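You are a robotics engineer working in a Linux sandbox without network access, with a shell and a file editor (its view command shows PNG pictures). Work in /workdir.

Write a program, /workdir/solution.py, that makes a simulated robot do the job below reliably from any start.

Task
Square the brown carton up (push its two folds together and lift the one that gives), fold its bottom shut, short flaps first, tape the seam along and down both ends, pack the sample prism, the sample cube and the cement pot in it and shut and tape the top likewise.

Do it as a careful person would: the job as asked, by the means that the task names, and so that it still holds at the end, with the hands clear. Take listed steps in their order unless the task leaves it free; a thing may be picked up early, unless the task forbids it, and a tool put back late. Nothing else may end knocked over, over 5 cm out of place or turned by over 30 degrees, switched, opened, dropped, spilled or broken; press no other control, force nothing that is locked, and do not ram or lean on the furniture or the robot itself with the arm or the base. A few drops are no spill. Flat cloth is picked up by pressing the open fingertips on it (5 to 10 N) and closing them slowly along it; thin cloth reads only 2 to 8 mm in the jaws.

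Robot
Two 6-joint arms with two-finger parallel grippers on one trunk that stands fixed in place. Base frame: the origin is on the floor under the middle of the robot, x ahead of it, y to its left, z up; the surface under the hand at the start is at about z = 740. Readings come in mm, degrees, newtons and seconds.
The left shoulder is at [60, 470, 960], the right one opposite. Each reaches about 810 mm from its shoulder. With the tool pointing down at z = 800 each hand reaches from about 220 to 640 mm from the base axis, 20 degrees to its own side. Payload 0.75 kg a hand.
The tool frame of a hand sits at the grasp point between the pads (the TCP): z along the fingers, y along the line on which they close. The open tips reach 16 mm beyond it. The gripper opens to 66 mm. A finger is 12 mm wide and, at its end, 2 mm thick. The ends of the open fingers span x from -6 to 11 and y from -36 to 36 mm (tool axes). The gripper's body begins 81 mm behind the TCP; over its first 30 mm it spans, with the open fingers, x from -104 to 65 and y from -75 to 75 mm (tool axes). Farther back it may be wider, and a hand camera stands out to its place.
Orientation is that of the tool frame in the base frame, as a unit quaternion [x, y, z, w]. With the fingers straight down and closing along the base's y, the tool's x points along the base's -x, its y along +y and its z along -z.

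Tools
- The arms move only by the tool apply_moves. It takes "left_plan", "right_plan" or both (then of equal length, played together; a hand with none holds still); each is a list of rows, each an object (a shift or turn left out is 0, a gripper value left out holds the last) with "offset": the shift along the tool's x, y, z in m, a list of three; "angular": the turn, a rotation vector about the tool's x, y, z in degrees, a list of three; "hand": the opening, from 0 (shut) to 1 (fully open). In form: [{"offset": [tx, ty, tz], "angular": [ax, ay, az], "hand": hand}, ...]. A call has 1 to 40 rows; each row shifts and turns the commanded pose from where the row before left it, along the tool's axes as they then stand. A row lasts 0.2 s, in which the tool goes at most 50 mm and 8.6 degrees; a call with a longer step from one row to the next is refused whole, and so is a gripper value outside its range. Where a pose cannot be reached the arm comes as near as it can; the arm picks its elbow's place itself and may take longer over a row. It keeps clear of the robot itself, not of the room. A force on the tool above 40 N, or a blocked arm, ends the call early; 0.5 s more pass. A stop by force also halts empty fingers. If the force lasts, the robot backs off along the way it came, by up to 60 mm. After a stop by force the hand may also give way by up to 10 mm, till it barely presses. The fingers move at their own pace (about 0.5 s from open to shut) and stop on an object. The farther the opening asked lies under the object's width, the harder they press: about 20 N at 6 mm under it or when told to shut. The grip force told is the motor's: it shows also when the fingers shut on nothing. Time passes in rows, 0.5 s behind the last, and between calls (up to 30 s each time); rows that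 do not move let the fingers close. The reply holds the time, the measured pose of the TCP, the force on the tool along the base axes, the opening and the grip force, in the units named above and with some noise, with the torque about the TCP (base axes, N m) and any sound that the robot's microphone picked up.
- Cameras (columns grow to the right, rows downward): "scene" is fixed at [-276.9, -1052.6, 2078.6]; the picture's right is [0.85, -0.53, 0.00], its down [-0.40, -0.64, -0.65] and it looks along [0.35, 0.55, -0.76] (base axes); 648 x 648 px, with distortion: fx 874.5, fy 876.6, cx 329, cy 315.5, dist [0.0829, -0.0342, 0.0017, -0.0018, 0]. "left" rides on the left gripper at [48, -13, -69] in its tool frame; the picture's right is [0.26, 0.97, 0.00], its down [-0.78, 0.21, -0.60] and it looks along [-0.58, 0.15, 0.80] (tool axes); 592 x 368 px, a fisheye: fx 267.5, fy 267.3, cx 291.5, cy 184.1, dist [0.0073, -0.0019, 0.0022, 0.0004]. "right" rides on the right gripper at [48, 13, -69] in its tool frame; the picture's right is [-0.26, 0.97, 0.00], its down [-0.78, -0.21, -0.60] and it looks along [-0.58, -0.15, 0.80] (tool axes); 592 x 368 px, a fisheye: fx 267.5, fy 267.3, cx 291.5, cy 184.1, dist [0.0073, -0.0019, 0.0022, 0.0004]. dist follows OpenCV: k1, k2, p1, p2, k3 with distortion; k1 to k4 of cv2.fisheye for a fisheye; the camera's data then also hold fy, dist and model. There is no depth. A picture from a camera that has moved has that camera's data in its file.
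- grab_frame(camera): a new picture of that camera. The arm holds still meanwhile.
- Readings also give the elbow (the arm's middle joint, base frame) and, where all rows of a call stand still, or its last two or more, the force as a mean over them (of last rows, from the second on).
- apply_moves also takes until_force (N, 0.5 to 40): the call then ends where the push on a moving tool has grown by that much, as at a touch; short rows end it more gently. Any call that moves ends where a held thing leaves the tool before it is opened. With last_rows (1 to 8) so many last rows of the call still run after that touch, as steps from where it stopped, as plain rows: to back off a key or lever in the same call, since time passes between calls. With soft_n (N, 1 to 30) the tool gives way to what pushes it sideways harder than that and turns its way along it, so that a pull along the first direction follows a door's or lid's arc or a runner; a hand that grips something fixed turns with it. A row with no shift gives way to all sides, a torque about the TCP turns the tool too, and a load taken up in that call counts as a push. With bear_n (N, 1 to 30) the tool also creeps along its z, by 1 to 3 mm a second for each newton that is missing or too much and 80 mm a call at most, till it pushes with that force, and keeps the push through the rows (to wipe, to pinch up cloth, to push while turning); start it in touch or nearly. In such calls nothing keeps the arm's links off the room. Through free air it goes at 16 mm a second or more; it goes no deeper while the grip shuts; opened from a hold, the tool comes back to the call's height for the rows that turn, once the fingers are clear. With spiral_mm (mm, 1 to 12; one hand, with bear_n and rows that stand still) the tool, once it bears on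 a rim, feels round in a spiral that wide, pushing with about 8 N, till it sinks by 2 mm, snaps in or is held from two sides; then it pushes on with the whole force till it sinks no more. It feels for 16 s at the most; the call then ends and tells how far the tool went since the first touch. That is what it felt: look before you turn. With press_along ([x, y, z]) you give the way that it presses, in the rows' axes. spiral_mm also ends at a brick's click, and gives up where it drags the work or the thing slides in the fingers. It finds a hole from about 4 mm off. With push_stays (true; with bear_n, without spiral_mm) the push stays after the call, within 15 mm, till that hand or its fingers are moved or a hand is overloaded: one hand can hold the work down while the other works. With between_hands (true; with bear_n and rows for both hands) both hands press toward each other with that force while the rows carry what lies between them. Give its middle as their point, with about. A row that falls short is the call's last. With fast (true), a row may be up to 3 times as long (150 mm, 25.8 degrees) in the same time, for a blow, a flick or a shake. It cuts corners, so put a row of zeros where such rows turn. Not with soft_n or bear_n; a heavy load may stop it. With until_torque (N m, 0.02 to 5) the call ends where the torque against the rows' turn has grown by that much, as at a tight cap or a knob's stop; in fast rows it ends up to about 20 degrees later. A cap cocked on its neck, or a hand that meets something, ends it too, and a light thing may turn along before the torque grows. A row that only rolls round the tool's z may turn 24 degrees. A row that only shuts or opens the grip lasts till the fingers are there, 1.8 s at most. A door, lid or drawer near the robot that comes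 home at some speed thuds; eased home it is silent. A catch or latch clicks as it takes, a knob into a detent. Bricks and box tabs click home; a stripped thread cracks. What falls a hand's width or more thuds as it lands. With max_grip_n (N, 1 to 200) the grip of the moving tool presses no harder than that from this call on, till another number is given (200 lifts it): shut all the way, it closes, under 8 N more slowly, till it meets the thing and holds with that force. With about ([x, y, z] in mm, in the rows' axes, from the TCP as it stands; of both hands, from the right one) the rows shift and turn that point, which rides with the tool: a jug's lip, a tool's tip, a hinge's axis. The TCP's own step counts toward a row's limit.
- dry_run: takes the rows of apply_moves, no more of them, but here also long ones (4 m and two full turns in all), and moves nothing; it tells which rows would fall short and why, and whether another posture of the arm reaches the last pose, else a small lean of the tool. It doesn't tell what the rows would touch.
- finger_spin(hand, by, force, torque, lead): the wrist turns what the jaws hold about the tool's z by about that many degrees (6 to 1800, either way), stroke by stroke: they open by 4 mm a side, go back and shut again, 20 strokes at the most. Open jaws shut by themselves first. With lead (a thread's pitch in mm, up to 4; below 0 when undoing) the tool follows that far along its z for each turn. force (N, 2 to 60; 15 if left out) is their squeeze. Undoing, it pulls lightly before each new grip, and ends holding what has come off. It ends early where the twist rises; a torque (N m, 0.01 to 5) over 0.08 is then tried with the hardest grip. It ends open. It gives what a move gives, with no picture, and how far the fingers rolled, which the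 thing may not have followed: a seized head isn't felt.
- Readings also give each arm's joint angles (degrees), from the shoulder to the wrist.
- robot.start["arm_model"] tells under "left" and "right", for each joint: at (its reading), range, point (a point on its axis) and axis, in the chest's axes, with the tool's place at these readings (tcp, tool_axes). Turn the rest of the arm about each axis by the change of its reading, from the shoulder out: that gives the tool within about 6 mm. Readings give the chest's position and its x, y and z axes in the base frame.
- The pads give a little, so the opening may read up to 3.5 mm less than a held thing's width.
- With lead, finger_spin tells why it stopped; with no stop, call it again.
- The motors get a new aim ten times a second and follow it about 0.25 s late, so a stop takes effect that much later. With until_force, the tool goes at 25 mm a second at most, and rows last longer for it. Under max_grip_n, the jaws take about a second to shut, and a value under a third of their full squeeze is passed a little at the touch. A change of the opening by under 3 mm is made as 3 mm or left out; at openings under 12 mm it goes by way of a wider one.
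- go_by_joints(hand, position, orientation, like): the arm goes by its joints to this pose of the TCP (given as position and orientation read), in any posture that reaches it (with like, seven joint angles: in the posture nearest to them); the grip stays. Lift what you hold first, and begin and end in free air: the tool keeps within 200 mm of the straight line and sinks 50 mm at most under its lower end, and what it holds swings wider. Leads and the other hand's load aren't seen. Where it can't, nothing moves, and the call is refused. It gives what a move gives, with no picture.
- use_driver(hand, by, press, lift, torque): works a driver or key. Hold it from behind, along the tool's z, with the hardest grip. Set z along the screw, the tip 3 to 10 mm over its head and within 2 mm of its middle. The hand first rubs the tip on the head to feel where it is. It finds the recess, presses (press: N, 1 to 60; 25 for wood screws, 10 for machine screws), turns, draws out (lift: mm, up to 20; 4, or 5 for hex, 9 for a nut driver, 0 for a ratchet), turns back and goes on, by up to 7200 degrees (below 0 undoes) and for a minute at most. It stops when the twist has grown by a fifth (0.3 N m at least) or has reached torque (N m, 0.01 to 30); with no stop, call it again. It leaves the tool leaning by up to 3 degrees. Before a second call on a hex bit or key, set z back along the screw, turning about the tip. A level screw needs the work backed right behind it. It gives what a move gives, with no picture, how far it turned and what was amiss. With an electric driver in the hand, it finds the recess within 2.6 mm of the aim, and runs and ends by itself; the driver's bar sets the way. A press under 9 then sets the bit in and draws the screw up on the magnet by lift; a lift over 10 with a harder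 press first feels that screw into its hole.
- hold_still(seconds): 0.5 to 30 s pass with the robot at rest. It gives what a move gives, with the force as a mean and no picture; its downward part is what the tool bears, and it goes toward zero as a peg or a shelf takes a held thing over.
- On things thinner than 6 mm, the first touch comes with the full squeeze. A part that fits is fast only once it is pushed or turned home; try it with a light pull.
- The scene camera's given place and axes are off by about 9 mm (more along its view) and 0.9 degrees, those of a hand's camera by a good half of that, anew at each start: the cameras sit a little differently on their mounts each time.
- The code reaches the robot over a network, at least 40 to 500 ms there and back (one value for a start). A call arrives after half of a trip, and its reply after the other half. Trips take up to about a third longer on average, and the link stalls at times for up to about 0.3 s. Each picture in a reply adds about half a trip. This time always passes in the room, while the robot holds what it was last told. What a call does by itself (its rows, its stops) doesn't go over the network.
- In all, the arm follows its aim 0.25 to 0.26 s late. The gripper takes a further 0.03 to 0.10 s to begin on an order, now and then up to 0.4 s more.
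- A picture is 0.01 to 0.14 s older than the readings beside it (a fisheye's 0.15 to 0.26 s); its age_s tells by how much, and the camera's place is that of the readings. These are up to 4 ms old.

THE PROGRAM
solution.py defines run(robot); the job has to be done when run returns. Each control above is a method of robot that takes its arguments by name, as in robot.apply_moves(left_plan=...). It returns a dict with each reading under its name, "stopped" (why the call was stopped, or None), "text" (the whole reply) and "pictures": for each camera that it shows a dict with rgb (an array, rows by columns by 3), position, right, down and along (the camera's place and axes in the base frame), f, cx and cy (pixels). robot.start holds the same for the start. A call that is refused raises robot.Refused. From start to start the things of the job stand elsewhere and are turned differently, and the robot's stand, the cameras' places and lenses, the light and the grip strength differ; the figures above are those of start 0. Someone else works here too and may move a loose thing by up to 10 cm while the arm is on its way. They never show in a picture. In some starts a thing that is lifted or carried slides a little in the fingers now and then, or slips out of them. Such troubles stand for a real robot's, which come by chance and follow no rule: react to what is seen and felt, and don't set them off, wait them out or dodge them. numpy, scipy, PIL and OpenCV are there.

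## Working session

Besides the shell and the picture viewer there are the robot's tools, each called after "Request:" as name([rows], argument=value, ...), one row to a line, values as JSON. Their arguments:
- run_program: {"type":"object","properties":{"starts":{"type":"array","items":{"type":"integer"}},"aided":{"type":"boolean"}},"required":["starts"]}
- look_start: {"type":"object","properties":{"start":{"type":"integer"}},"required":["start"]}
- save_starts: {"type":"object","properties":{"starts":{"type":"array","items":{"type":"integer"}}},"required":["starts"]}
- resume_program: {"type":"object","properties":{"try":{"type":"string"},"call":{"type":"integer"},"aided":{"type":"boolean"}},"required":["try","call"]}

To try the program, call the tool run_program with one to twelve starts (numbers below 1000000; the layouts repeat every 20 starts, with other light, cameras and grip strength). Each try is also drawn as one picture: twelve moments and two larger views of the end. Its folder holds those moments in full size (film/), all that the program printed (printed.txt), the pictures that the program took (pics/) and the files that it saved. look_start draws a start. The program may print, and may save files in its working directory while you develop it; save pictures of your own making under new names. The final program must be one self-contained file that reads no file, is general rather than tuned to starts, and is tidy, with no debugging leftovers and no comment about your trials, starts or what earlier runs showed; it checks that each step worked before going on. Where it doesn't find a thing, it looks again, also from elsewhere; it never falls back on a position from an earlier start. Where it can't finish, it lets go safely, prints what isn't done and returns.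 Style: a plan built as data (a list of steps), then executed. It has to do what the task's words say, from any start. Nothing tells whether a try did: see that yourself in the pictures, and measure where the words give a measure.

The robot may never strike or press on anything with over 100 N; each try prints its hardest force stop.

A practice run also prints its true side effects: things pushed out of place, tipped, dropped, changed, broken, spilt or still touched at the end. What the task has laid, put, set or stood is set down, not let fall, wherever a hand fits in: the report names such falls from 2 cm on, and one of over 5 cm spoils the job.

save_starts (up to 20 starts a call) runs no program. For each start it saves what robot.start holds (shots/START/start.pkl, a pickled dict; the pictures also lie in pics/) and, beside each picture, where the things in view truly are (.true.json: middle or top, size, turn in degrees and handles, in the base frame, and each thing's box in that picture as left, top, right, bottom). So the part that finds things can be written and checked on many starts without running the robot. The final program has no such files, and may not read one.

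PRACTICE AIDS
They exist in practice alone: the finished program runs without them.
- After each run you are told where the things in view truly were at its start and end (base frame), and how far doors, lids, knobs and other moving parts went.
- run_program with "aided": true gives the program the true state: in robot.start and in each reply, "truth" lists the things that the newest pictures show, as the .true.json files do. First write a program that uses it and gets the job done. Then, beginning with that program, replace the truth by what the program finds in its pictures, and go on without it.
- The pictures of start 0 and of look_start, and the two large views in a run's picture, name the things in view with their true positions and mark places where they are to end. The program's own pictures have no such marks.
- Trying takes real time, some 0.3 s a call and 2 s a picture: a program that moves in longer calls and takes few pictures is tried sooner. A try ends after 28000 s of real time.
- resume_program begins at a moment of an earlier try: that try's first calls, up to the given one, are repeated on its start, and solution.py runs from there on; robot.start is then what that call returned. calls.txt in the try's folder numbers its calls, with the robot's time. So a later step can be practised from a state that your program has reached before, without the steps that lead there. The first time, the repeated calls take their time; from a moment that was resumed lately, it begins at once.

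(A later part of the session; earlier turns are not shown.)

Request:
run_program(starts=[72,73,74,75,76,77,78,79,80,81,84,85])

```text
start 72: the program ran to its end; ended at 2612 s after 1598 calls; force stops 0; side effects: none; picture: runs/119_start72/film.png
truly, at the start (base frame, mm): brown carton middle [264.0, -231.0, 742.0], turned -101.0 degrees; sample prism middle [405.0, 203.0, 760.0], turned 169.0 degrees; brown carton inside top [215.0, -222.0, 828.0], turned -101.0 degrees; sample cube middle [340.0, -43.0, 765.0], turned -169.0 degrees; cement pot middle [319.0, 97.0, 763.0], turned 141.0 degrees; brown carton left wall middle [271.0, -197.0, 749.0], turned to 2.0 degrees (shut 90.0, open 0.0); brown carton left top flap middle [364.0, -216.0, 749.0], turned to 0.0 degrees (shut 90.0, open 0.0); brown carton front top flap middle [361.0, -251.0, 742.0], turned to 0.0 degrees (shut 90.0, open 0.0); brown carton back top flap middle [327.0, -417.0, 752.0], turned to 0.0 degrees (shut 90.0, open 0.0); brown carton left bottom flap middle [177.0, -178.0, 749.0], turned to 0.0 degrees (shut 90.0, open 0.0); brown carton right top flap middle [316.0, -451.0, 745.0], turned to -0.0 degrees (shut 90.0, open 0.0); brown carton back wall middle [230.0, -398.0, 752.0], turned to 178.0 degrees (shut 90.0, open 0.0); leaflet middle [636.0, -195.0, 873.0], turned -69.0 degrees; brown carton right wall middle [223.0, -433.0, 745.0], turned to 2.0 degrees (shut 90.0, open 0.0); brown carton front bottom flap middle [167.0, -212.0, 742.0], turned to 0.0 degrees (shut 90.0, open 0.0); brown carton back bottom flap middle [133.0, -378.0, 752.0], turned to 0.0 degrees (shut 90.0, open 0.0)
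truly, at the end (base frame, mm): brown carton middle [405.0, -80.0, 797.0], turned -94.0 degrees
truly, parts that move: brown carton left wall turns from 90 (shut) to 0 (open) degrees: 2 at the start, 2 to 133.5 on the way, 87.7 at the end; brown carton left top flap turns from 90 (shut) to 0 (open) degrees: 0 at the start, 0 to 111.6 on the way, 90 at the end; brown carton front top flap turns from 90 (shut) to 0 (open) degrees: 0 at the start, -0.5 to 90.8 on the way, 90.1 at the end; brown carton back top flap turns from 90 (shut) to 0 (open) degrees: 0 at the start, -1.8 to 90.3 on the way, 90.3 at the end; brown carton left bottom flap turns from 90 (shut) to 0 (open) degrees: 0 at the start, 0 to 160.1 on the way, 89.7 at the end; brown carton right top flap turns from 90 (shut) to 0 (open) degrees: -0 at the start, -0 to 157.6 on the way, 90 at the end; brown carton back wall turns from 90 (shut) to 0 (open) degrees: 178 at the start, 46.5 to 178 on the way, 92.3 at the end; brown carton right wall turns from 90 (shut) to 0 (open) degrees: 2 at the start, 2 to 133.5 on the way, 87.7 at the end
make room: stopped in row 13 (left hand): the held thing left the tool
tape bottom: stopped in row 16 (right hand): the held thing left the tool
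take gun: stopped in row 9 (right hand): the held thing left the tool
take gun: stopped in row 20 (right hand): the held thing left the tool
take gun: right hand out of reach, approached as far as the arm can: row 14 (row 14: the arm would meet the robot's body
take gun: stopped in row 11 (right hand): the held thing left the tool
pack prism: the sample prism is no longer under the hand

start 73: the program ran to its end; ended at 1712 s after 1101 calls; force stops 0; side effects: none; picture: runs/119_start73/film.png
truly, at the start (base frame, mm): brown carton middle [447.0, -94.0, 742.0], turned -108.0 degrees; sample prism middle [496.0, 125.0, 760.0], turned -152.0 degrees; brown carton inside top [399.0, -79.0, 828.0], turned -108.0 degrees; sample cube middle [267.0, 158.0, 765.0], turned -87.0 degrees; cement pot middle [379.0, 236.0, 763.0], turned 70.0 degrees; brown carton front bottom flap middle [353.0, -64.0, 742.0], turned to 0.0 degrees (shut 90.0, open 0.0); brown carton left bottom flap middle [367.0, -32.0, 749.0], turned to 0.0 degrees (shut 90.0, open 0.0); brown carton back bottom flap middle [300.0, -226.0, 752.0], turned to 0.0 degrees (shut 90.0, open 0.0); brown carton left wall middle [458.0, -61.0, 749.0], turned to 2.0 degrees (shut 90.0, open 0.0); brown carton back wall middle [394.0, -256.0, 752.0], turned to 178.0 degrees (shut 90.0, open 0.0); brown carton right bottom flap middle [293.0, -260.0, 745.0], turned to -0.0 degrees (shut 90.0, open 0.0); brown carton right wall middle [383.0, -290.0, 745.0], turned to 2.0 degrees (shut 90.0, open 0.0); brown carton left top flap middle [548.0, -90.0, 749.0], turned to 0.0 degrees (shut 90.0, open 0.0); brown carton front top flap middle [541.0, -125.0, 742.0], turned to 0.0 degrees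 (shut 90.0, open 0.0); brown carton back top flap middle [488.0, -286.0, 752.0], turned to 0.0 degrees (shut 90.0, open 0.0); brown carton right top flap middle [474.0, -319.0, 745.0], turned to -0.0 degrees (shut 90.0, open 0.0)
truly, at the end (base frame, mm): brown carton middle [405.0, -86.0, 797.0], turned -93.0 degrees; blue tape gun middle [435.0, -572.0, 769.0], turned 3.0 degrees; brown carton right top flap middle [314.0, -159.0, 849.0], turned to 90.7 degrees (shut 90.0, open 0.0)
truly, parts that move: brown carton front bottom flap turns from 90 (shut) to 0 (open) degrees: 0 at the start, 0 to 90.6 on the way, 90 at the end; brown carton left bottom flap turns from 90 (shut) to 0 (open) degrees: 0 at the start, 0 to 159 on the way, 89.7 at the end; brown carton back bottom flap turns from 90 (shut) to 0 (open) degrees: 0 at the start, 0 to 90.7 on the way, 90 at the end; brown carton left wall turns from 90 (shut) to 0 (open) degrees: 2 at the start, 2 to 133.8 on the way, 90.3 at the end; brown carton back wall turns from 90 (shut) to 0 (open) degrees: 178 at the start, 46.2 to 178 on the way, 89.7 at the end; brown carton right bottom flap turns from 90 (shut) to 0 (open) degrees: -0 at the start, -0 to 159 on the way, 89.9 at the end; brown carton right wall turns from 90 (shut) to 0 (open) degrees: 2 at the start, 2 to 133.8 on the way, 90.3 at the end; brown carton left top flap turns from 90 (shut) to 0 (open) degrees: 0 at the start, 0 to 113.2 on the way, 90 at the end

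start 74: the program ran to its end; ended at 1413 s after 1034 calls; force stops 0; side effects: none; picture: runs/119_start74/film.png
truly, at the start (base frame, mm): brown carton middle [400.0, -165.0, 742.0], turned -90.0 degrees; sample prism middle [536.0, 168.0, 760.0], turned -50.0 degrees; brown carton inside top [350.0, -165.0, 828.0], turned -90.0 degrees; sample cube middle [318.0, 72.0, 765.0], turned -53.0 degrees; cement pot middle [417.0, 162.0, 763.0], turned 175.0 degrees; brown carton back bottom flap middle [301.0, -335.0, 752.0], turned to 0.0 degrees (shut 90.0, open 0.0); brown carton front bottom flap middle [301.0, -165.0, 742.0], turned to 0.0 degrees (shut 90.0, open 0.0); brown carton left bottom flap middle [305.0, -130.0, 749.0], turned to 0.0 degrees (shut 90.0, open 0.0); brown carton back wall middle [400.0, -335.0, 752.0], turned to 178.0 degrees (shut 90.0, open 0.0); brown carton left wall middle [400.0, -130.0, 749.0], turned to 2.0 degrees (shut 90.0, open 0.0); brown carton back top flap middle [499.0, -335.0, 752.0], turned to 0.0 degrees (shut 90.0, open 0.0); brown carton front top flap middle [499.0, -165.0, 742.0], turned to 0.0 degrees (shut 90.0, open 0.0); brown carton left top flap middle [495.0, -130.0, 749.0], turned to 0.0 degrees (shut 90.0, open 0.0)
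truly, at the end (base frame, mm): brown carton middle [409.0, -79.0, 797.0], turned -90.0 degrees; blue tape gun middle [411.0, -609.0, 769.0], turned 9.0 degrees; brown carton right top flap middle [321.0, -160.0, 849.0], turned to 90.0 degrees (shut 90.0, open 0.0)
truly, parts that move: brown carton back bottom flap turns from 90 (shut) to 0 (open) degrees: 0 at the start, 0 to 90.5 on the way, 90 at the end; brown carton front bottom flap turns from 90 (shut) to 0 (open) degrees: 0 at the start, 0 to 90.4 on the way, 90 at the end; brown carton left bottom flap turns from 90 (shut) to 0 (open) degrees: 0 at the start, 0 to 160 on the way, 89.7 at the end; brown carton back wall turns from 90 (shut) to 0 (open) degrees: 178 at the start, 46.1 to 178 on the way, 91.4 at the end; brown carton left wall turns from 90 (shut) to 0 (open) degrees: 2 at the start, 2 to 133.9 on the way, 88.6 at the end; brown carton back top flap turns from 90 (shut) to 0 (open) degrees: 0 at the start, -1.2 to 90.3 on the way, 90.3 at the end; brown carton front top flap turns from 90 (shut) to 0 (open) degrees: 0 at the start, -1.2 to 91 on the way, 90.1 at the end; brown carton left top flap turns from 90 (shut) to 0 (open) degrees: 0 at the start, 0 to 114.2 on the way, 90 at the end

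start 75: the program ran to its end; ended at 1992 s after 1165 calls; force stops 0; side effects: none; picture: runs/119_start75/film.png
truly, at the start (base frame, mm): brown carton middle [361.0, -83.0, 742.0], turned -91.0 degrees; sample prism middle [459.0, 196.0, 760.0], turned -2.0 degrees; brown carton inside top [312.0, -82.0, 828.0], turned -91.0 degrees; sample cube middle [271.0, 109.0, 765.0], turned 8.0 degrees; cement pot middle [365.0, 288.0, 763.0], turned 68.0 degrees; brown carton left wall middle [362.0, -48.0, 749.0], turned to 2.0 degrees (shut 90.0, open 0.0); brown carton front top flap middle [460.0, -85.0, 742.0], turned to 0.0 degrees (shut 90.0, open 0.0); brown carton left top flap middle [457.0, -50.0, 749.0], turned to 0.0 degrees (shut 90.0, open 0.0); brown carton back wall middle [358.0, -253.0, 752.0], turned to 178.0 degrees (shut 90.0, open 0.0); brown carton back top flap middle [457.0, -255.0, 752.0], turned to 0.0 degrees (shut 90.0, open 0.0); brown carton front bottom flap middle [263.0, -81.0, 742.0], turned to 0.0 degrees (shut 90.0, open 0.0); brown carton left bottom flap middle [267.0, -46.0, 749.0], turned to 0.0 degrees (shut 90.0, open 0.0); brown carton back bottom flap middle [259.0, -251.0, 752.0], turned to 0.0 degrees (shut 90.0, open 0.0); leaflet middle [746.0, -94.0, 873.0], turned -105.0 degrees
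truly, at the end (base frame, mm): brown carton middle [404.0, -83.0, 797.0], turned -91.0 degrees; brown carton right top flap middle [314.0, -163.0, 849.0], turned to 90.8 degrees (shut 90.0, open 0.0)
truly, parts that move: brown carton left wall turns from 90 (shut) to 0 (open) degrees: 2 at the start, 2 to 134.1 on the way, 87.9 at the end; brown carton front top flap turns from 90 (shut) to 0 (open) degrees: 0 at the start, -0.8 to 90.8 on the way, 90 at the end; brown carton left top flap turns from 90 (shut) to 0 (open) degrees: 0 at the start, 0 to 113.4 on the way, 90 at the end; brown carton back wall turns from 90 (shut) to 0 (open) degrees: 178 at the start, 45.9 to 178 on the way, 92.1 at the end; brown carton back top flap turns from 90 (shut) to 0 (open) degrees: 0 at the start, -2.3 to 90.3 on the way, 90.3 at the end; brown carton front bottom flap turns from 90 (shut) to 0 (open) degrees: 0 at the start, 0 to 90.3 on the way, 90 at the end; brown carton left bottom flap turns from 90 (shut) to 0 (open) degrees: 0 at the start, 0 to 159.7 on the way, 89.7 at the end; brown carton back bottom flap turns from 90 (shut) to 0 (open) degrees: 0 at the start, 0 to 90.3 on the way, 90 at the end
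pack cube: the sample cube is no longer under the hand
pack cube: the sample cube lies too far out to be lifted

start 76: the program ran to its end; ended at 1804 s after 1074 calls; force stops 0; side effects: none; picture: runs/119_start76/film.png
truly, at the start (base frame, mm): sample prism middle [582.0, 134.0, 760.0], turned -57.0 degrees; brown carton inside top [350.0, -115.0, 828.0], turned -90.0 degrees; sample cube middle [466.0, 58.0, 765.0], turned -169.0 degrees; cement pot middle [341.0, 141.0, 763.0], turned 51.0 degrees; brown carton back wall middle [400.0, -285.0, 752.0], turned to 178.0 degrees (shut 90.0, open 0.0); brown carton back bottom flap middle [301.0, -285.0, 752.0], turned to 0.0 degrees (shut 90.0, open 0.0); brown carton right wall middle [400.0, -320.0, 745.0], turned to 2.0 degrees (shut 90.0, open 0.0); brown carton back top flap middle [499.0, -285.0, 752.0], turned to 0.0 degrees (shut 90.0, open 0.0); brown carton left wall middle [400.0, -80.0, 749.0], turned to 2.0 degrees (shut 90.0, open 0.0); brown carton front bottom flap middle [301.0, -115.0, 742.0], turned to 0.0 degrees (shut 90.0, open 0.0); brown carton right bottom flap middle [305.0, -320.0, 745.0], turned to -0.0 degrees (shut 90.0, open 0.0); brown carton front top flap middle [499.0, -115.0, 742.0], turned to 0.0 degrees (shut 90.0, open 0.0); brown carton right top flap middle [495.0, -320.0, 745.0], turned to -0.0 degrees (shut 90.0, open 0.0); brown carton left bottom flap middle [305.0, -80.0, 749.0], turned to 0.0 degrees (shut 90.0, open 0.0); brown carton left top flap middle [495.0, -80.0, 749.0], turned to 0.0 degrees (shut 90.0, open 0.0); blue tape gun middle [414.0, -556.0, 769.0], turned 10.0 degrees
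truly, at the end (base frame, mm): brown carton middle [410.0, -77.0, 797.0], turned -91.0 degrees; blue tape gun middle [411.0, -560.0, 769.0], turned 9.0 degrees
truly, parts that move: brown carton back wall turns from 90 (shut) to 0 (open) degrees: 178 at the start, 46.2 to 178 on the way, 90.3 at the end; brown carton back bottom flap turns from 90 (shut) to 0 (open) degrees: 0 at the start, -0.5 to 90.7 on the way, 90 at the end; brown carton right wall turns from 90 (shut) to 0 (open) degrees: 2 at the start, 2 to 133.8 on the way, 89.7 at the end; brown carton back top flap turns from 90 (shut) to 0 (open) degrees: 0 at the start, -1.3 to 90.3 on the way, 90.3 at the end; brown carton left wall turns from 90 (shut) to 0 (open) degrees: 2 at the start, 2 to 133.8 on the way, 89.7 at the end; brown carton front bottom flap turns from 90 (shut) to 0 (open) degrees: 0 at the start, -0.4 to 90.7 on the way, 90 at the end; brown carton right bottom flap turns from 90 (shut) to 0 (open) degrees: -0 at the start, -0 to 158 on the way, 89.7 at the end; brown carton front top flap turns from 90 (shut) to 0 (open) degrees: 0 at the start, 0 to 90.7 on the way, 90 at the end

start 77: the program ran to its end; ended at 1577 s after 1037 calls; force stops 0; side effects: none; picture: runs/119_start77/film.png
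truly, at the start (base frame, mm): brown carton middle [347.0, -151.0, 742.0], turned -71.0 degrees; sample prism middle [434.0, 267.0, 760.0], turned -100.0 degrees; brown carton inside top [300.0, -167.0, 828.0], turned -71.0 degrees; sample cube middle [364.0, 112.0, 765.0], turned -90.0 degrees; cement pot middle [582.0, 156.0, 763.0], turned -134.0 degrees; brown carton left wall middle [336.0, -117.0, 749.0], turned to 2.0 degrees (shut 90.0, open 0.0); brown carton left bottom flap middle [246.0, -148.0, 749.0], turned to 0.0 degrees (shut 90.0, open 0.0); brown carton front bottom flap middle [254.0, -183.0, 742.0], turned to 0.0 degrees (shut 90.0, open 0.0); brown carton left top flap middle [426.0, -86.0, 749.0], turned to 0.0 degrees (shut 90.0, open 0.0); brown carton front top flap middle [441.0, -118.0, 742.0], turned to 0.0 degrees (shut 90.0, open 0.0); brown carton back wall middle [403.0, -311.0, 752.0], turned to 178.0 degrees (shut 90.0, open 0.0); brown carton back bottom flap middle [309.0, -343.0, 752.0], turned to 0.0 degrees (shut 90.0, open 0.0); brown carton back top flap middle [496.0, -279.0, 752.0], turned to 0.0 degrees (shut 90.0, open 0.0); leaflet middle [707.0, -134.0, 873.0], turned -80.0 degrees
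truly, at the end (base frame, mm): brown carton middle [394.0, -84.0, 797.0], turned -91.0 degrees; brown carton right top flap middle [305.0, -161.0, 849.0], turned to 90.4 degrees (shut 90.0, open 0.0)
truly, parts that move: brown carton left wall turns from 90 (shut) to 0 (open) degrees: 2 at the start, 2 to 133.9 on the way, 89.6 at the end; brown carton left bottom flap turns from 90 (shut) to 0 (open) degrees: 0 at the start, 0 to 159.5 on the way, 89.7 at the end; brown carton front bottom flap turns from 90 (shut) to 0 (open) degrees: 0 at the start, 0 to 90.7 on the way, 90 at the end; brown carton left top flap turns from 90 (shut) to 0 (open) degrees: 0 at the start, 0 to 111.7 on the way, 90 at the end; brown carton front top flap turns from 90 (shut) to 0 (open) degrees: 0 at the start, -0.2 to 90.5 on the way, 89.9 at the end; brown carton back wall turns from 90 (shut) to 0 (open) degrees: 178 at the start, 46.1 to 178 on the way, 90.4 at the end; brown carton back bottom flap turns from 90 (shut) to 0 (open) degrees: 0 at the start, 0 to 90.7 on the way, 90 at the end; brown carton back top flap turns from 90 (shut) to 0 (open) degrees: 0 at the start, -1.2 to 90.3 on the way, 90.3 at the end

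start 78: the program ran to its end; ended at 1624 s after 1112 calls; force stops 0; side effects: none; picture: runs/119_start78/film.png
truly, at the start (base frame, mm): brown carton middle [385.0, -118.0, 742.0], turned -106.0 degrees; sample prism middle [539.0, 68.0, 760.0], turned -104.0 degrees; brown carton inside top [338.0, -104.0, 828.0], turned -106.0 degrees; sample cube middle [418.0, 73.0, 765.0], turned -10.0 degrees; cement pot middle [347.0, 185.0, 763.0], turned 173.0 degrees; brown carton back wall middle [338.0, -281.0, 752.0], turned to 178.0 degrees (shut 90.0, open 0.0); brown carton back top flap middle [433.0, -309.0, 752.0], turned to 0.0 degrees (shut 90.0, open 0.0); brown carton back bottom flap middle [243.0, -253.0, 752.0], turned to 0.0 degrees (shut 90.0, open 0.0); brown carton left wall middle [395.0, -84.0, 749.0], turned to 2.0 degrees (shut 90.0, open 0.0); brown carton front top flap middle [480.0, -145.0, 742.0], turned to 0.0 degrees (shut 90.0, open 0.0); brown carton front bottom flap middle [290.0, -90.0, 742.0], turned to 0.0 degrees (shut 90.0, open 0.0); brown carton left top flap middle [486.0, -111.0, 749.0], turned to 0.0 degrees (shut 90.0, open 0.0); brown carton left bottom flap middle [304.0, -57.0, 749.0], turned to 0.0 degrees (shut 90.0, open 0.0); leaflet middle [769.0, -270.0, 873.0], turned -92.0 degrees
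truly, at the end (base frame, mm): brown carton middle [411.0, -76.0, 797.0], turned -89.0 degrees; brown carton right top flap middle [324.0, -159.0, 849.0], turned to 90.0 degrees (shut 90.0, open 0.0)
truly, parts that move: brown carton back wall turns from 90 (shut) to 0 (open) degrees: 178 at the start, 46.4 to 178 on the way, 92.1 at the end; brown carton back top flap turns from 90 (shut) to 0 (open) degrees: 0 at the start, -1.3 to 90.3 on the way, 90.3 at the end; brown carton back bottom flap turns from 90 (shut) to 0 (open) degrees: 0 at the start, 0 to 90.3 on the way, 90 at the end; brown carton left wall turns from 90 (shut) to 0 (open) degrees: 2 at the start, 2 to 133.6 on the way, 87.9 at the end; brown carton front top flap turns from 90 (shut) to 0 (open) degrees: 0 at the start, -0.5 to 90.9 on the way, 90 at the end; brown carton front bottom flap turns from 90 (shut) to 0 (open) degrees: 0 at the start, 0 to 90.3 on the way, 90 at the end; brown carton left top flap turns from 90 (shut) to 0 (open) degrees: 0 at the start, 0 to 114.5 on the way, 90 at the end; brown carton left bottom flap turns from 90 (shut) to 0 (open) degrees: 0 at the start, 0 to 160.1 on the way, 89.7 at the end

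start 79: the program ran to its end; ended at 376 s after 265 calls; force stops 0; side effects: none; picture: runs/119_start79/film.png
truly, at the start (base frame, mm): sample prism middle [418.0, -19.0, 760.0], turned 159.0 degrees; brown carton inside top [474.0, -206.0, 828.0], turned -92.0 degrees; sample cube middle [592.0, 47.0, 765.0], turned 9.0 degrees; cement pot middle [469.0, 83.0, 763.0], turned -14.0 degrees; brown carton front bottom flap middle [425.0, -204.0, 742.0], turned to 0.0 degrees (shut 90.0, open 0.0); brown carton left bottom flap middle [430.0, -169.0, 749.0], turned to 0.0 degrees (shut 90.0, open 0.0); brown carton back bottom flap middle [420.0, -374.0, 752.0], turned to 0.0 degrees (shut 90.0, open 0.0); brown carton right bottom flap middle [423.0, -409.0, 745.0], turned to -0.0 degrees (shut 90.0, open 0.0); brown carton left wall middle [525.0, -172.0, 749.0], turned to 2.0 degrees (shut 90.0, open 0.0); brown carton back wall middle [519.0, -377.0, 752.0], turned to 178.0 degrees (shut 90.0, open 0.0); brown carton right wall middle [518.0, -412.0, 745.0], turned to 2.0 degrees (shut 90.0, open 0.0); brown carton left top flap middle [620.0, -175.0, 749.0], turned to 0.0 degrees (shut 90.0, open 0.0); brown carton front top flap middle [623.0, -210.0, 742.0], turned to 0.0 degrees (shut 90.0, open 0.0); brown carton back top flap middle [618.0, -380.0, 752.0], turned to 0.0 degrees (shut 90.0, open 0.0)
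truly, at the end (base frame, mm): brown carton middle [524.0, -207.0, 742.0], turned -92.0 degrees; sample prism middle [361.0, 60.0, 760.0], turned 159.0 degrees; brown carton inside top [474.0, -206.0, 828.0], turned -92.0 degrees; sample cube middle [592.0, 47.0, 765.0], turned 9.0 degrees; cement pot middle [456.0, 124.0, 763.0], turned -51.0 degrees; brown carton back bottom flap middle [420.0, -374.0, 752.0], turned to 0.0 degrees (shut 90.0, open 0.0); brown carton right bottom flap middle [423.0, -409.0, 745.0], turned to -0.0 degrees (shut 90.0, open 0.0)
truly, parts that move: brown carton front bottom flap turns from 90 (shut) to 0 (open) degrees: 0 at the start, 0 to 0 on the way, 0 at the end; brown carton left bottom flap turns from 90 (shut) to 0 (open) degrees: 0 at the start, 0 to 0 on the way, 0 at the end; brown carton back bottom flap turns from 90 (shut) to 0 (open) degrees: 0 at the start, 0 to 0 on the way, 0 at the end; brown carton right bottom flap turns from 90 (shut) to 0 (open) degrees: -0 at the start, -0 to -0 on the way, -0 at the end; brown carton left wall turns from 90 (shut) to 0 (open) degrees: 2 at the start, 2 to 2 on the way, 2 at the end; brown carton back wall turns from 90 (shut) to 0 (open) degrees: 178 at the start, 178 to 178 on the way, 178 at the end; brown carton right wall turns from 90 (shut) to 0 (open) degrees: 2 at the start, 2 to 2 on the way, 2 at the end; brown carton left top flap turns from 90 (shut) to 0 (open) degrees: 0 at the start, 0 to 0 on the way, 0 at the end
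make room: the sample cube is out of reach
make room: the sample cube is out of reach
make room: the sample cube is out of reach
make room: the sample cube is out of reach
make room: the sample cube is out of reach
not done: make room; open; square; stand; centre bottom; shut bottom; take gun; tape bottom; gun back; check bottom; turn upright; centre top; pack prism; pack cube; pack pot; shut top; take gun again; tape top; gun back again; check top; hands clear

start 80: the program ran to its end; ended at 1575 s after 1192 calls; force stops 0; side effects: none; picture: runs/119_start80/film.png
truly, at the start (base frame, mm): brown carton middle [299.0, -120.0, 742.0], turned -108.0 degrees; sample prism middle [467.0, 183.0, 760.0], turned -58.0 degrees; brown carton inside top [252.0, -104.0, 828.0], turned -108.0 degrees; sample cube middle [293.0, 56.0, 765.0], turned 89.0 degrees; cement pot middle [257.0, 182.0, 763.0], turned 11.0 degrees; brown carton left wall middle [310.0, -86.0, 749.0], turned to 2.0 degrees (shut 90.0, open 0.0); brown carton left top flap middle [400.0, -116.0, 749.0], turned to 0.0 degrees (shut 90.0, open 0.0); brown carton front top flap middle [393.0, -151.0, 742.0], turned to 0.0 degrees (shut 90.0, open 0.0); brown carton left bottom flap middle [220.0, -57.0, 749.0], turned to 0.0 degrees (shut 90.0, open 0.0); brown carton back wall middle [246.0, -281.0, 752.0], turned to 178.0 degrees (shut 90.0, open 0.0); brown carton front bottom flap middle [205.0, -89.0, 742.0], turned to 0.0 degrees (shut 90.0, open 0.0); brown carton back top flap middle [339.0, -312.0, 752.0], turned to 0.0 degrees (shut 90.0, open 0.0); brown carton back bottom flap middle [152.0, -250.0, 752.0], turned to 0.0 degrees (shut 90.0, open 0.0); leaflet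 middle [604.0, -163.0, 873.0], turned -86.0 degrees
truly, at the end (base frame, mm): brown carton middle [411.0, -77.0, 797.0], turned -90.0 degrees; blue tape gun middle [385.0, -590.0, 769.0], turned -16.0 degrees; brown carton right top flap middle [323.0, -157.0, 849.0], turned to 90.0 degrees (shut 90.0, open 0.0)
truly, parts that move: brown carton left wall turns from 90 (shut) to 0 (open) degrees: 2 at the start, 2 to 133.9 on the way, 89.1 at the end; brown carton left top flap turns from 90 (shut) to 0 (open) degrees: 0 at the start, 0 to 112.1 on the way, 90 at the end; brown carton front top flap turns from 90 (shut) to 0 (open) degrees: 0 at the start, 0 to 90.6 on the way, 90.1 at the end; brown carton left bottom flap turns from 90 (shut) to 0 (open) degrees: 0 at the start, 0 to 158.9 on the way, 89.7 at the end; brown carton back wall turns from 90 (shut) to 0 (open) degrees: 178 at the start, 46.1 to 178 on the way, 90.9 at the end; brown carton front bottom flap turns from 90 (shut) to 0 (open) degrees: 0 at the start, 0 to 90.4 on the way, 90 at the end; brown carton back top flap turns from 90 (shut) to 0 (open) degrees: 0 at the start, -2.8 to 90.3 on the way, 90.3 at the end; brown carton back bottom flap turns from 90 (shut) to 0 (open) degrees: 0 at the start, 0 to 90.5 on the way, 90 at the end
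pack prism: the sample prism lies too far out to be lifted
pack prism: stopped in row 6 (left hand): the held thing left the tool

start 81: the program ran to its end; ended at 1788 s after 1060 calls; force stops 1, the hardest at 40 N; side effects: none; picture: runs/119_start81/film.png
truly, at the start (base frame, mm): brown carton middle [403.0, -170.0, 742.0], turned -65.0 degrees; sample prism middle [548.0, 182.0, 760.0], turned 73.0 degrees; brown carton inside top [358.0, -191.0, 828.0], turned -65.0 degrees; sample cube middle [441.0, 40.0, 765.0], turned 98.0 degrees; cement pot middle [378.0, 191.0, 763.0], turned 21.0 degrees; brown carton front bottom flap middle [313.0, -212.0, 742.0], turned to 0.0 degrees (shut 90.0, open 0.0); brown carton left bottom flap middle [302.0, -178.0, 749.0], turned to 0.0 degrees (shut 90.0, open 0.0); brown carton left wall middle [388.0, -138.0, 749.0], turned to 2.0 degrees (shut 90.0, open 0.0); brown carton back bottom flap middle [384.0, -366.0, 752.0], turned to 0.0 degrees (shut 90.0, open 0.0); brown carton back wall middle [474.0, -324.0, 752.0], turned to 178.0 degrees (shut 90.0, open 0.0); brown carton right bottom flap middle [403.0, -396.0, 745.0], turned to -0.0 degrees (shut 90.0, open 0.0); brown carton right wall middle [489.0, -356.0, 745.0], turned to 2.0 degrees (shut 90.0, open 0.0); brown carton left top flap middle [474.0, -98.0, 749.0], turned to 0.0 degrees (shut 90.0, open 0.0); brown carton front top flap middle [493.0, -129.0, 742.0], turned to 0.0 degrees (shut 90.0, open 0.0); brown carton back top flap middle [564.0, -283.0, 752.0], turned to 0.0 degrees (shut 90.0, open 0.0); brown carton right top flap middle [575.0, -316.0, 745.0], turned to -0.0 degrees (shut 90.0, open 0.0)
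truly, at the end (base frame, mm): brown carton middle [418.0, -85.0, 797.0], turned -92.0 degrees; brown carton right top flap middle [327.0, -164.0, 849.0], turned to 90.1 degrees (shut 90.0, open 0.0)
truly, parts that move: brown carton front bottom flap turns from 90 (shut) to 0 (open) degrees: 0 at the start, 0 to 90.3 on the way, 90 at the end; brown carton left bottom flap turns from 90 (shut) to 0 (open) degrees: 0 at the start, 0 to 160.2 on the way, 89.7 at the end; brown carton left wall turns from 90 (shut) to 0 (open) degrees: 2 at the start, 2 to 134.5 on the way, 87.8 at the end; brown carton back bottom flap turns from 90 (shut) to 0 (open) degrees: 0 at the start, 0 to 90.4 on the way, 90 at the end; brown carton back wall turns from 90 (shut) to 0 (open) degrees: 178 at the start, 45.5 to 178 on the way, 92.2 at the end; brown carton right bottom flap turns from 90 (shut) to 0 (open) degrees: -0 at the start, -0 to 157.9 on the way, 89.8 at the end; brown carton right wall turns from 90 (shut) to 0 (open) degrees: 2 at the start, 2 to 134.5 on the way, 87.8 at the end; brown carton left top flap turns from 90 (shut) to 0 (open) degrees: 0 at the start, 0 to 114.4 on the way, 90 at the end

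start 84: the program ran to its end; ended at 1474 s after 1072 calls; force stops 0; side effects: none; picture: runs/119_start84/film.png
truly, at the start (base frame, mm): brown carton middle [393.0, -97.0, 742.0], turned -65.0 degrees; sample prism middle [533.0, 240.0, 760.0], turned 53.0 degrees; brown carton inside top [348.0, -118.0, 828.0], turned -65.0 degrees; sample cube middle [423.0, 108.0, 765.0], turned 70.0 degrees; cement pot middle [389.0, 239.0, 763.0], turned 21.0 degrees; brown carton left bottom flap middle [292.0, -105.0, 749.0], turned to 0.0 degrees (shut 90.0, open 0.0); brown carton front bottom flap middle [304.0, -139.0, 742.0], turned to 0.0 degrees (shut 90.0, open 0.0); brown carton left wall middle [378.0, -65.0, 749.0], turned to 2.0 degrees (shut 90.0, open 0.0); brown carton back bottom flap middle [375.0, -293.0, 752.0], turned to 0.0 degrees (shut 90.0, open 0.0); brown carton left top flap middle [465.0, -25.0, 749.0], turned to 0.0 degrees (shut 90.0, open 0.0); brown carton back wall middle [465.0, -251.0, 752.0], turned to 178.0 degrees (shut 90.0, open 0.0); brown carton front top flap middle [483.0, -55.0, 742.0], turned to 0.0 degrees (shut 90.0, open 0.0); brown carton right bottom flap middle [394.0, -323.0, 745.0], turned to -0.0 degrees (shut 90.0, open 0.0); brown carton right wall middle [480.0, -283.0, 745.0], turned to 2.0 degrees (shut 90.0, open 0.0); brown carton back top flap middle [554.0, -209.0, 752.0], turned to 0.0 degrees (shut 90.0, open 0.0); brown carton right top flap middle [566.0, -243.0, 745.0], turned to -0.0 degrees (shut 90.0, open 0.0)
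truly, at the end (base frame, mm): brown carton middle [418.0, -73.0, 797.0], turned -89.0 degrees; blue tape gun middle [483.0, -518.0, 769.0], turned 18.0 degrees; brown carton right top flap middle [332.0, -155.0, 849.0], turned to 90.0 degrees (shut 90.0, open 0.0)
truly, parts that move: brown carton left bottom flap turns from 90 (shut) to 0 (open) degrees: 0 at the start, 0 to 159.5 on the way, 89.7 at the end; brown carton front bottom flap turns from 90 (shut) to 0 (open) degrees: 0 at the start, 0 to 90.4 on the way, 90 at the end; brown carton left wall turns from 90 (shut) to 0 (open) degrees: 2 at the start, 2 to 133.7 on the way, 88.7 at the end; brown carton back bottom flap turns from 90 (shut) to 0 (open) degrees: 0 at the start, 0 to 90.5 on the way, 90 at the end; brown carton left top flap turns from 90 (shut) to 0 (open) degrees: 0 at the start, 0 to 114.3 on the way, 90 at the end; brown carton back wall turns from 90 (shut) to 0 (open) degrees: 178 at the start, 46.3 to 178 on the way, 91.3 at the end; brown carton front top flap turns from 90 (shut) to 0 (open) degrees: 0 at the start, 0 to 90.8 on the way, 90.1 at the end; brown carton right bottom flap turns from 90 (shut) to 0 (open) degrees: -0 at the start, -0 to 158.4 on the way, 89.7 at the end

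start 85: the program ran to its end; ended at 1610 s after 1114 calls; force stops 0; side effects: none; picture: runs/119_start85/film.png
truly, at the start (base frame, mm): brown carton middle [286.0, -157.0, 742.0], turned -66.0 degrees; sample prism middle [571.0, 40.0, 760.0], turned -162.0 degrees; brown carton inside top [240.0, -177.0, 828.0], turned -66.0 degrees; sample cube middle [393.0, 43.0, 765.0], turned 62.0 degrees; cement pot middle [323.0, 146.0, 763.0], turned -66.0 degrees; brown carton left top flap middle [359.0, -87.0, 749.0], turned to 0.0 degrees (shut 90.0, open 0.0); brown carton front top flap middle [376.0, -117.0, 742.0], turned to 0.0 degrees (shut 90.0, open 0.0); brown carton back wall middle [354.0, -313.0, 752.0], turned to 178.0 degrees (shut 90.0, open 0.0); brown carton left wall middle [272.0, -125.0, 749.0], turned to 2.0 degrees (shut 90.0, open 0.0); brown carton back top flap middle [444.0, -273.0, 752.0], turned to 0.0 degrees (shut 90.0, open 0.0); brown carton back bottom flap middle [263.0, -352.0, 752.0], turned to 0.0 degrees (shut 90.0, open 0.0); blue tape gun middle [441.0, -537.0, 769.0], turned 8.0 degrees; brown carton left bottom flap middle [185.0, -163.0, 749.0], turned to 0.0 degrees (shut 90.0, open 0.0); brown carton front bottom flap middle [195.0, -197.0, 742.0], turned to 0.0 degrees (shut 90.0, open 0.0); leaflet middle [724.0, -284.0, 873.0], turned -89.0 degrees
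truly, at the end (base frame, mm): brown carton middle [407.0, -79.0, 797.0], turned -91.0 degrees; blue tape gun middle [440.0, -539.0, 769.0], turned 8.0 degrees; brown carton right top flap middle [319.0, -158.0, 849.0], turned to 90.0 degrees (shut 90.0, open 0.0)
truly, parts that move: brown carton left top flap turns from 90 (shut) to 0 (open) degrees: 0 at the start, 0 to 113.6 on the way, 90 at the end; brown carton front top flap turns from 90 (shut) to 0 (open) degrees: 0 at the start, 0 to 90.9 on the way, 90 at the end; brown carton back wall turns from 90 (shut) to 0 (open) degrees: 178 at the start, 46 to 178 on the way, 91.2 at the end; brown carton left wall turns from 90 (shut) to 0 (open) degrees: 2 at the start, 2 to 134 on the way, 88.8 at the end; brown carton back top flap turns from 90 (shut) to 0 (open) degrees: 0 at the start, -0.9 to 90.3 on the way, 90.3 at the end; brown carton back bottom flap turns from 90 (shut) to 0 (open) degrees: 0 at the start, -0.1 to 90.5 on the way, 90 at the end; brown carton left bottom flap turns from 90 (shut) to 0 (open) degrees: 0 at the start, 0 to 159.9 on the way, 89.7 at the end; brown carton front bottom flap turns from 90 (shut) to 0 (open) degrees: 0 at the start, 0 to 90.4 on the way, 90 at the end
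```

```bash
cd /workdir && cp -r src src_119 && cp solution.py final_119.py && cat src/f_goods.py
```

```text
# --------------------------------------------------------------------------------------- goods

LIFT_REACH = {PRISM.name: 520, CUBE.name: 610, POT.name: 630}   # from the left shoulder
GRASP_REACH = 685                                       # up to which the jaws get hold of a cube, however it is turned
PAD_POINT = vec(2, 0, 0)


def reach_of(place):
    return norm(place[..., :2, 3] - shoulder("left")[:2])


def inward(place):
    """The level direction from a place toward the left shoulder."""
    return unit((shoulder("left") - place[:3, 3]) * (1, 1, 0))


def footprint(good, place):
    """Points round a good's foot, for one pose or many."""
    a, b = good.half[:2]
    if good is POT:
        return apply(place, [a * heading(angle) for angle in range(0, 360, 30)])
    return apply(place, [(u, v, 0) for u in np.linspace(-a, a, int(a / 12) + 1) for v in (-b, 0, b)])


def room_from(boxes, points):
    """How far each set of points stays from all the boxes."""
    return np.min([box_distance(*box, points).min(-1) for box in boxes] + [np.full(points.shape[:-2], 1e3)], 0)


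def other_things(job, good):
    return [box for name, box in job.obstacles().items() if name in ("carton", "gun", *job.places) and name != good.name]


def pull_of(good, place):
    """The shift that brings a good near enough to be lifted."""
    excess = reach_of(place) - LIFT_REACH[good.name]
    return inward(place) * (excess + 20) * (excess > 0)


def lane_of(good, place):
    """Boxes that cover a good's way as it is pulled in."""
    return [good.solid.bounds(shifted(place, t * pull_of(good, place))) for t in np.linspace(0, 1, 8)]


def working_room(job):
    """Boxes on the table that the carton and the hands at its ends will need."""
    x = job.spot("upright")[0, 3]
    boxes = [(pose((x, 100, TABLE)), vec(62, 125, 50)), (pose((x, -200, TABLE)), vec(190, 285, 50))]
    return boxes + [Carton(base).bounds for base in sheet_path(job)]


def free_spot(job, good, place, avoid):
    """The spot nearest to a place at which a good can be set down and taken again, outside boxes to avoid if there is any."""
    turns = range(-90, 90, 15) if good is PRISM else (0,)
    x = grid(range(220, 660, 10), range(60, 400, 10), turns)
    bearing = atand(x[:, 1] - shoulder("left")[1], x[:, 0] - shoulder("left")[0])
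    spots = pose(x * (1, 1, 0) + TABLE * Z, spin(2, bearing + x[:, 2]))
    spots = spots[(reach_of(spots) > 290) & (reach_of(spots) < LIFT_REACH[good.name] - 12)]
    points = footprint(good, spots)
    edge = np.minimum(points[..., 0].min(1) - max(job.edges[0], PLATFORM_FRONT + 40), job.edges[1] - points[..., 1].max(1))
    shortfall = 30 * np.maximum(0, 32 - room_from(other_things(job, good), points)) + 30 * np.maximum(0, 18 - edge)
    for weight, boxes in avoid:
        shortfall += weight * np.clip(14 - room_from(boxes, points), 0, 60)
    return spots[np.argmin(shortfall + 0.1 * norm(spots[:, :3, 3] - place[:3, 3]))]


def grasps_of(job, good, lean):
    """Poses in which the left hand can take a good, the best first."""
    place, arm, rated = job.places[good.name], job.left, []
    outward = -inward(place)
    for turn in range(0, 360, {PRISM.name: 180, CUBE.name: 90, POT.name: 30}[good.name]):
        toward, top = heading(yaw_of(place) + turn), place[:3, 3] + (2 * good.half[2] - 4) * Z
        try:
            T = arm.within_reach(lambda angle: pointing(top, toward, 90 - angle, at=PAD_POINT), lean)
        except Trouble:
            continue
        q = arm.joints(T)
        if easy(q) and toward @ outward > -0.35:
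            room = job.clearance("left", q, ignore=(good.name, "table", "beyond"))
            rated.append((min(room, 12) + 4 * toward @ outward - 60 * T[2, 2] - 0.008 * gap(T, arm.goal)[1], T))
    if not rated:
        raise Trouble(f"the {good.name} is out of reach")
    return max(rated, key=lambda r: r[0])[1]


def look_again(job, good, reach=14, least=0.58):
    """Tells whether the left camera shows a good about where it is thought to lie; if not, searches for it."""
    before = job.places[good.name]
    place, found = fit_on_table([job.look("left")], good.solid, before, reach, close=True)
    truth_place(good.name, place, found)  #dev
    if found.share > least and found.count >= 14 and gap(before, place)[0] < 0.75 * reach:
        job.places[good.name] = place
        return True
    job.find_goods([good])
    return False


def hover_over(job, good, target):
    """Takes the left hand over target(), a pose that depends on the good's place, till the good is seen to stay."""
    for least in (0.58, 0.5, 0.42, 0.35):
        job.travel("left", shifted(target(), -65 * target()[:3, 2]))
        if look_again(job, good, least=least) and gap(target(), job.left.goal)[1] < 35:
            return target()
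    raise Trouble(f"the {good.name} does not stay in its place")


def grasp(job, good, lean=0, reach=np.inf):
    """Closes the left hand on a good that lies within a reach."""
    job.grip("left", 1)
    T = hover_over(job, good, lambda: grasps_of(job, good, lean))
    if reach_of(job.places[good.name]) > reach:
        raise Trouble(f"the {good.name} lies too far out to be lifted")
    trim = job.settle("left", shifted(T, -26 * T[:3, 2]))
    place, found = fit_on_table([job.look("left")], good.solid, job.places[good.name], 14, close=True)
    truth_place(good.name, place, found)  #dev
    if found.share < 0.35 or (np.abs(apply(inv(job.places[good.name]), place[:3, 3])) > 3 + good.half / 4).any():
        raise Trouble(f"the {good.name} is no longer under the hand")
    job.settle("left", shifted(T, trim))
    job.grip("left", 0)
    if abs(job.grip("left", 0) - 2 * good.half[1] + 2) > 5:
        raise Trouble(f"the hand has missed the {good.name}")


def open_gently(job):
    for opening in np.linspace(job.left.width / 66 + 0.1, 1, 3):
        job.grip("left", min(opening, 1))


def drag_in_jaws(job, good):
    grasp(job, good)
    pull = pull_of(good, job.places[good.name])
    job.shift("left", pull, speed=8)
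    open_gently(job)
    job.places[good.name] = shifted(job.places[good.name], pull)
    job.shift("left", -70 * job.left.goal[:3, 2])


def drag_by_top(job, good):
    def on_top(part=0.0, above=0.0):
        place = job.places[good.name]
        pull = pull_of(good, place)
        outward = -inward(place)
        point = place[:3, 3] + (2 * good.half[2] + above) * Z + 10 * outward + part * pull
        return job.left.within_reach(lambda lean: pointing(point, outward, 88 - lean))

    job.grip("left", 0)
    hover_over(job, good, on_top)
    pull = pull_of(good, job.places[good.name])
    trim = job.settle("left", on_top(0, 8), axes=(1, 1, 0))
    job.move(speed=8, left=(shifted(on_top(), trim), -12 * Z))
    job.move(speed=8, left=[(shifted(on_top(part), trim), 5 * unit(pull) - 12 * Z) for part in np.linspace(0, 1, 6)])
    job.move(speed=8, left=[on_top(1), on_top(1, 70)])
    job.places[good.name] = shifted(job.places[good.name], pull)


def pull_in(job, good):
    """Draws a good that is too far out to be lifted toward the arm: in the jaws if they reach it, else by its top."""
    in_reach = good is not PRISM and reach_of(job.places[good.name]) < GRASP_REACH
    (drag_in_jaws if in_reach else drag_by_top)(job, good)
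    look_again(job, good, 28)


def take(job, good, lean=0):
    """Lifts a good with the left hand."""
    arm = job.left
    grasp(job, good, lean, LIFT_REACH[good.name] + 15)
    hold = inv(arm.tool()) @ job.places.pop(good.name)
    job.holds["left"] = (good, hold)
    centres = apply(hold, [(u, 0, good.half[2]) for u in span(good.half[0] - good.half[1], 30)])
    arm.load, arm.cargo = (good.weight, centres.mean(0)), np.column_stack([centres, [1.3 * good.half[1]] * len(centres)])
    job.shift("left", 80 * Z + 10 * inward(arm.goal), speed=12)
    truth_hold(job, good)  #dev


def release(job, T):
    """Lowers the left hand to T, where what it holds stands, and lets go gently."""
    arm = job.left
    trim = job.settle("left", shifted(T, 14 * Z))
    job.move(speed=4, left=shifted(T, trim - 2 * Z))
    arm.load = (0.0, NONE)
    job.move(rest=2, left=shifted(T, trim - 2 * Z))
    open_gently(job)
    job.forget_hold("left")


def put_down(job, spot):
    """Carries the held good to a place on the table."""
    good, hold = job.holds["left"]
    log('  aside', good.name, spot[:2, 3], yaw_of(spot))  #dev
    targets = [spot @ pose(NONE, spin(2, turn)) @ inv(hold) for turn in range(0, 360, 180 if good is PRISM else 90)]
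    outward = -inward(spot)
    T = min(targets, key=lambda T: T[:3, 0] @ outward)
    T = job.left.within_reach(lambda lean: turned(T, np.cross(outward, Z), lean, spot[:3, 3]))
    job.travel("left", shifted(T, 80 * Z))
    release(job, T)
    job.places[good.name] = level(*(T @ hold)[:2, 3], TABLE, yaw_of(T @ hold))
    job.shift("left", -70 * T[:3, 2])
    look_again(job, good)


def arrange(job, goods, needed):
    """Brings goods within lifting reach, and all goods out of the needed boxes as far as there is room."""
    put_at, settled = {}, set()
    for _ in range(14):
        lying = [good for good in GOODS if good.name in job.places]
        far = [good for good in lying if pull_of(good, job.places[good.name]).any()]
        lanes = {good.name: lane_of(good, job.places[good.name]) for good in far}

        def within(boxes, good, margin):
            return room_from(boxes, footprint(good, job.places[good.name])) < margin

        def lanes_but(good):
            return [box for name, lane in lanes.items() if name != good.name for box in lane]

        wanted = [good for good in far if good.name in [g.name for g in goods] or within(needed, good, 0)]
        free = [good for good in far if not any(within(lanes[good.name], other, 8) for other in lying if other is not good)]
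        near = [good for good in lying if good.name not in {*lanes, *settled}]
        blocking = [good for good in near if wanted and within(lanes_but(good), good, 8)]
        in_the_way = [good for good in near if within(needed, good, 0)]
        if wanted and free:
            pull_in(job, free[0])
        elif blocking or in_the_way:
            good = max(blocking or in_the_way, key=lambda g: g.half[0])
            spot = free_spot(job, good, job.places[good.name], [(10, lanes_but(good)), (2, needed)])
            if good.name in put_at and gap(spot, put_at[good.name])[0] < 15:
                settled.add(good.name)
                continue
            take(job, good)
            put_down(job, spot)
            put_at[good.name] = spot
        elif wanted:
            pull_in(job, min(wanted, key=lambda g: reach_of(job.places[g.name])))
        else:
            return
    raise Trouble("the goods cannot be brought out of the way")


def make_room(job):
    arrange(job, GOODS, working_room(job))
    job.go_home("left")


# Where each good goes: along and across the carton, and the hand's lean along and across it.
BERTHS = {PRISM.name: (-34, 44.5, 0, 24), CUBE.name: (14, -6, 10, 0), POT.name: (-48, -4, 0, 0)}
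FLOOR = TABLE + 2 * BOARD


def pack(job, good):
    """Sets a good down in the carton; the prism by the far wall, which takes a hand that leans."""
    along, across, lean, tilt = BERTHS[good.name]
    if good.name in job.packed:
        return

    def inside(above, part=1.0):
        base = job.carton.base

        def hand(angle):
            T = turned(pointing(NONE, base[:3, 0], 90 - angle), base[:3, 0], tilt, NONE)
            lowest = footprint(good, T @ hold)[:, 2].min()
            middle = apply(T @ hold, good.half[2] * Z)
            return shifted(T, (apply(base, part * vec(along, across, 0)) - middle) * (1, 1, 0) + (FLOOR + above - lowest) * Z)

        return job.left.within_reach(hand, lean)

    arrange(job, [good], [])
    take(job, good, lean)
    T, hold = job.left.goal, job.holds["left"][1]
    job.travel("left", shifted(T, (1010 - T[2, 3]) * Z + inward(T) * max(0, reach_of(T) - 490)))
    job.approach_at_spot(lambda _: {"left": inside(225, 0.65)}, None)
    job.move(speed=15, left=[inside(160, 0.65), inside(105), inside(40)])
    T = inside(0)
    release(job, T)
    job.move(speed=12, left=[shifted(T, -38 * T[:3, 2]), inside(95, 0.8), inside(215, 0.65)])
    berth = level(*apply(T @ hold, good.half[2] * Z)[:2], FLOOR, yaw_of(T @ hold))
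    view = job.look_at("left", berth[:3, 3], apply(job.carton.base, (-30, -10, 290)))
    top = apply(berth, grid(span(0.6, 0.2), span(0.6, 0.2), (2,)) * good.half)
    uv = view.project(top[view.sees(top)])
    shown = view.sample("red", uv) > 0.08 if good is POT else view.sample("brown", uv) < 0.075
    truth_place(good.name, berth); log('   shown', len(uv), np.mean(shown), np.median(view.sample("brown", uv)), np.median(view.sample("red", uv)))  #dev
    if shown.sum() < 0.6 * len(uv):
        raise Trouble(f"the {good.name} is not seen at its place in the carton")
    job.packed[good.name] = inv(job.carton.base) @ berth
```

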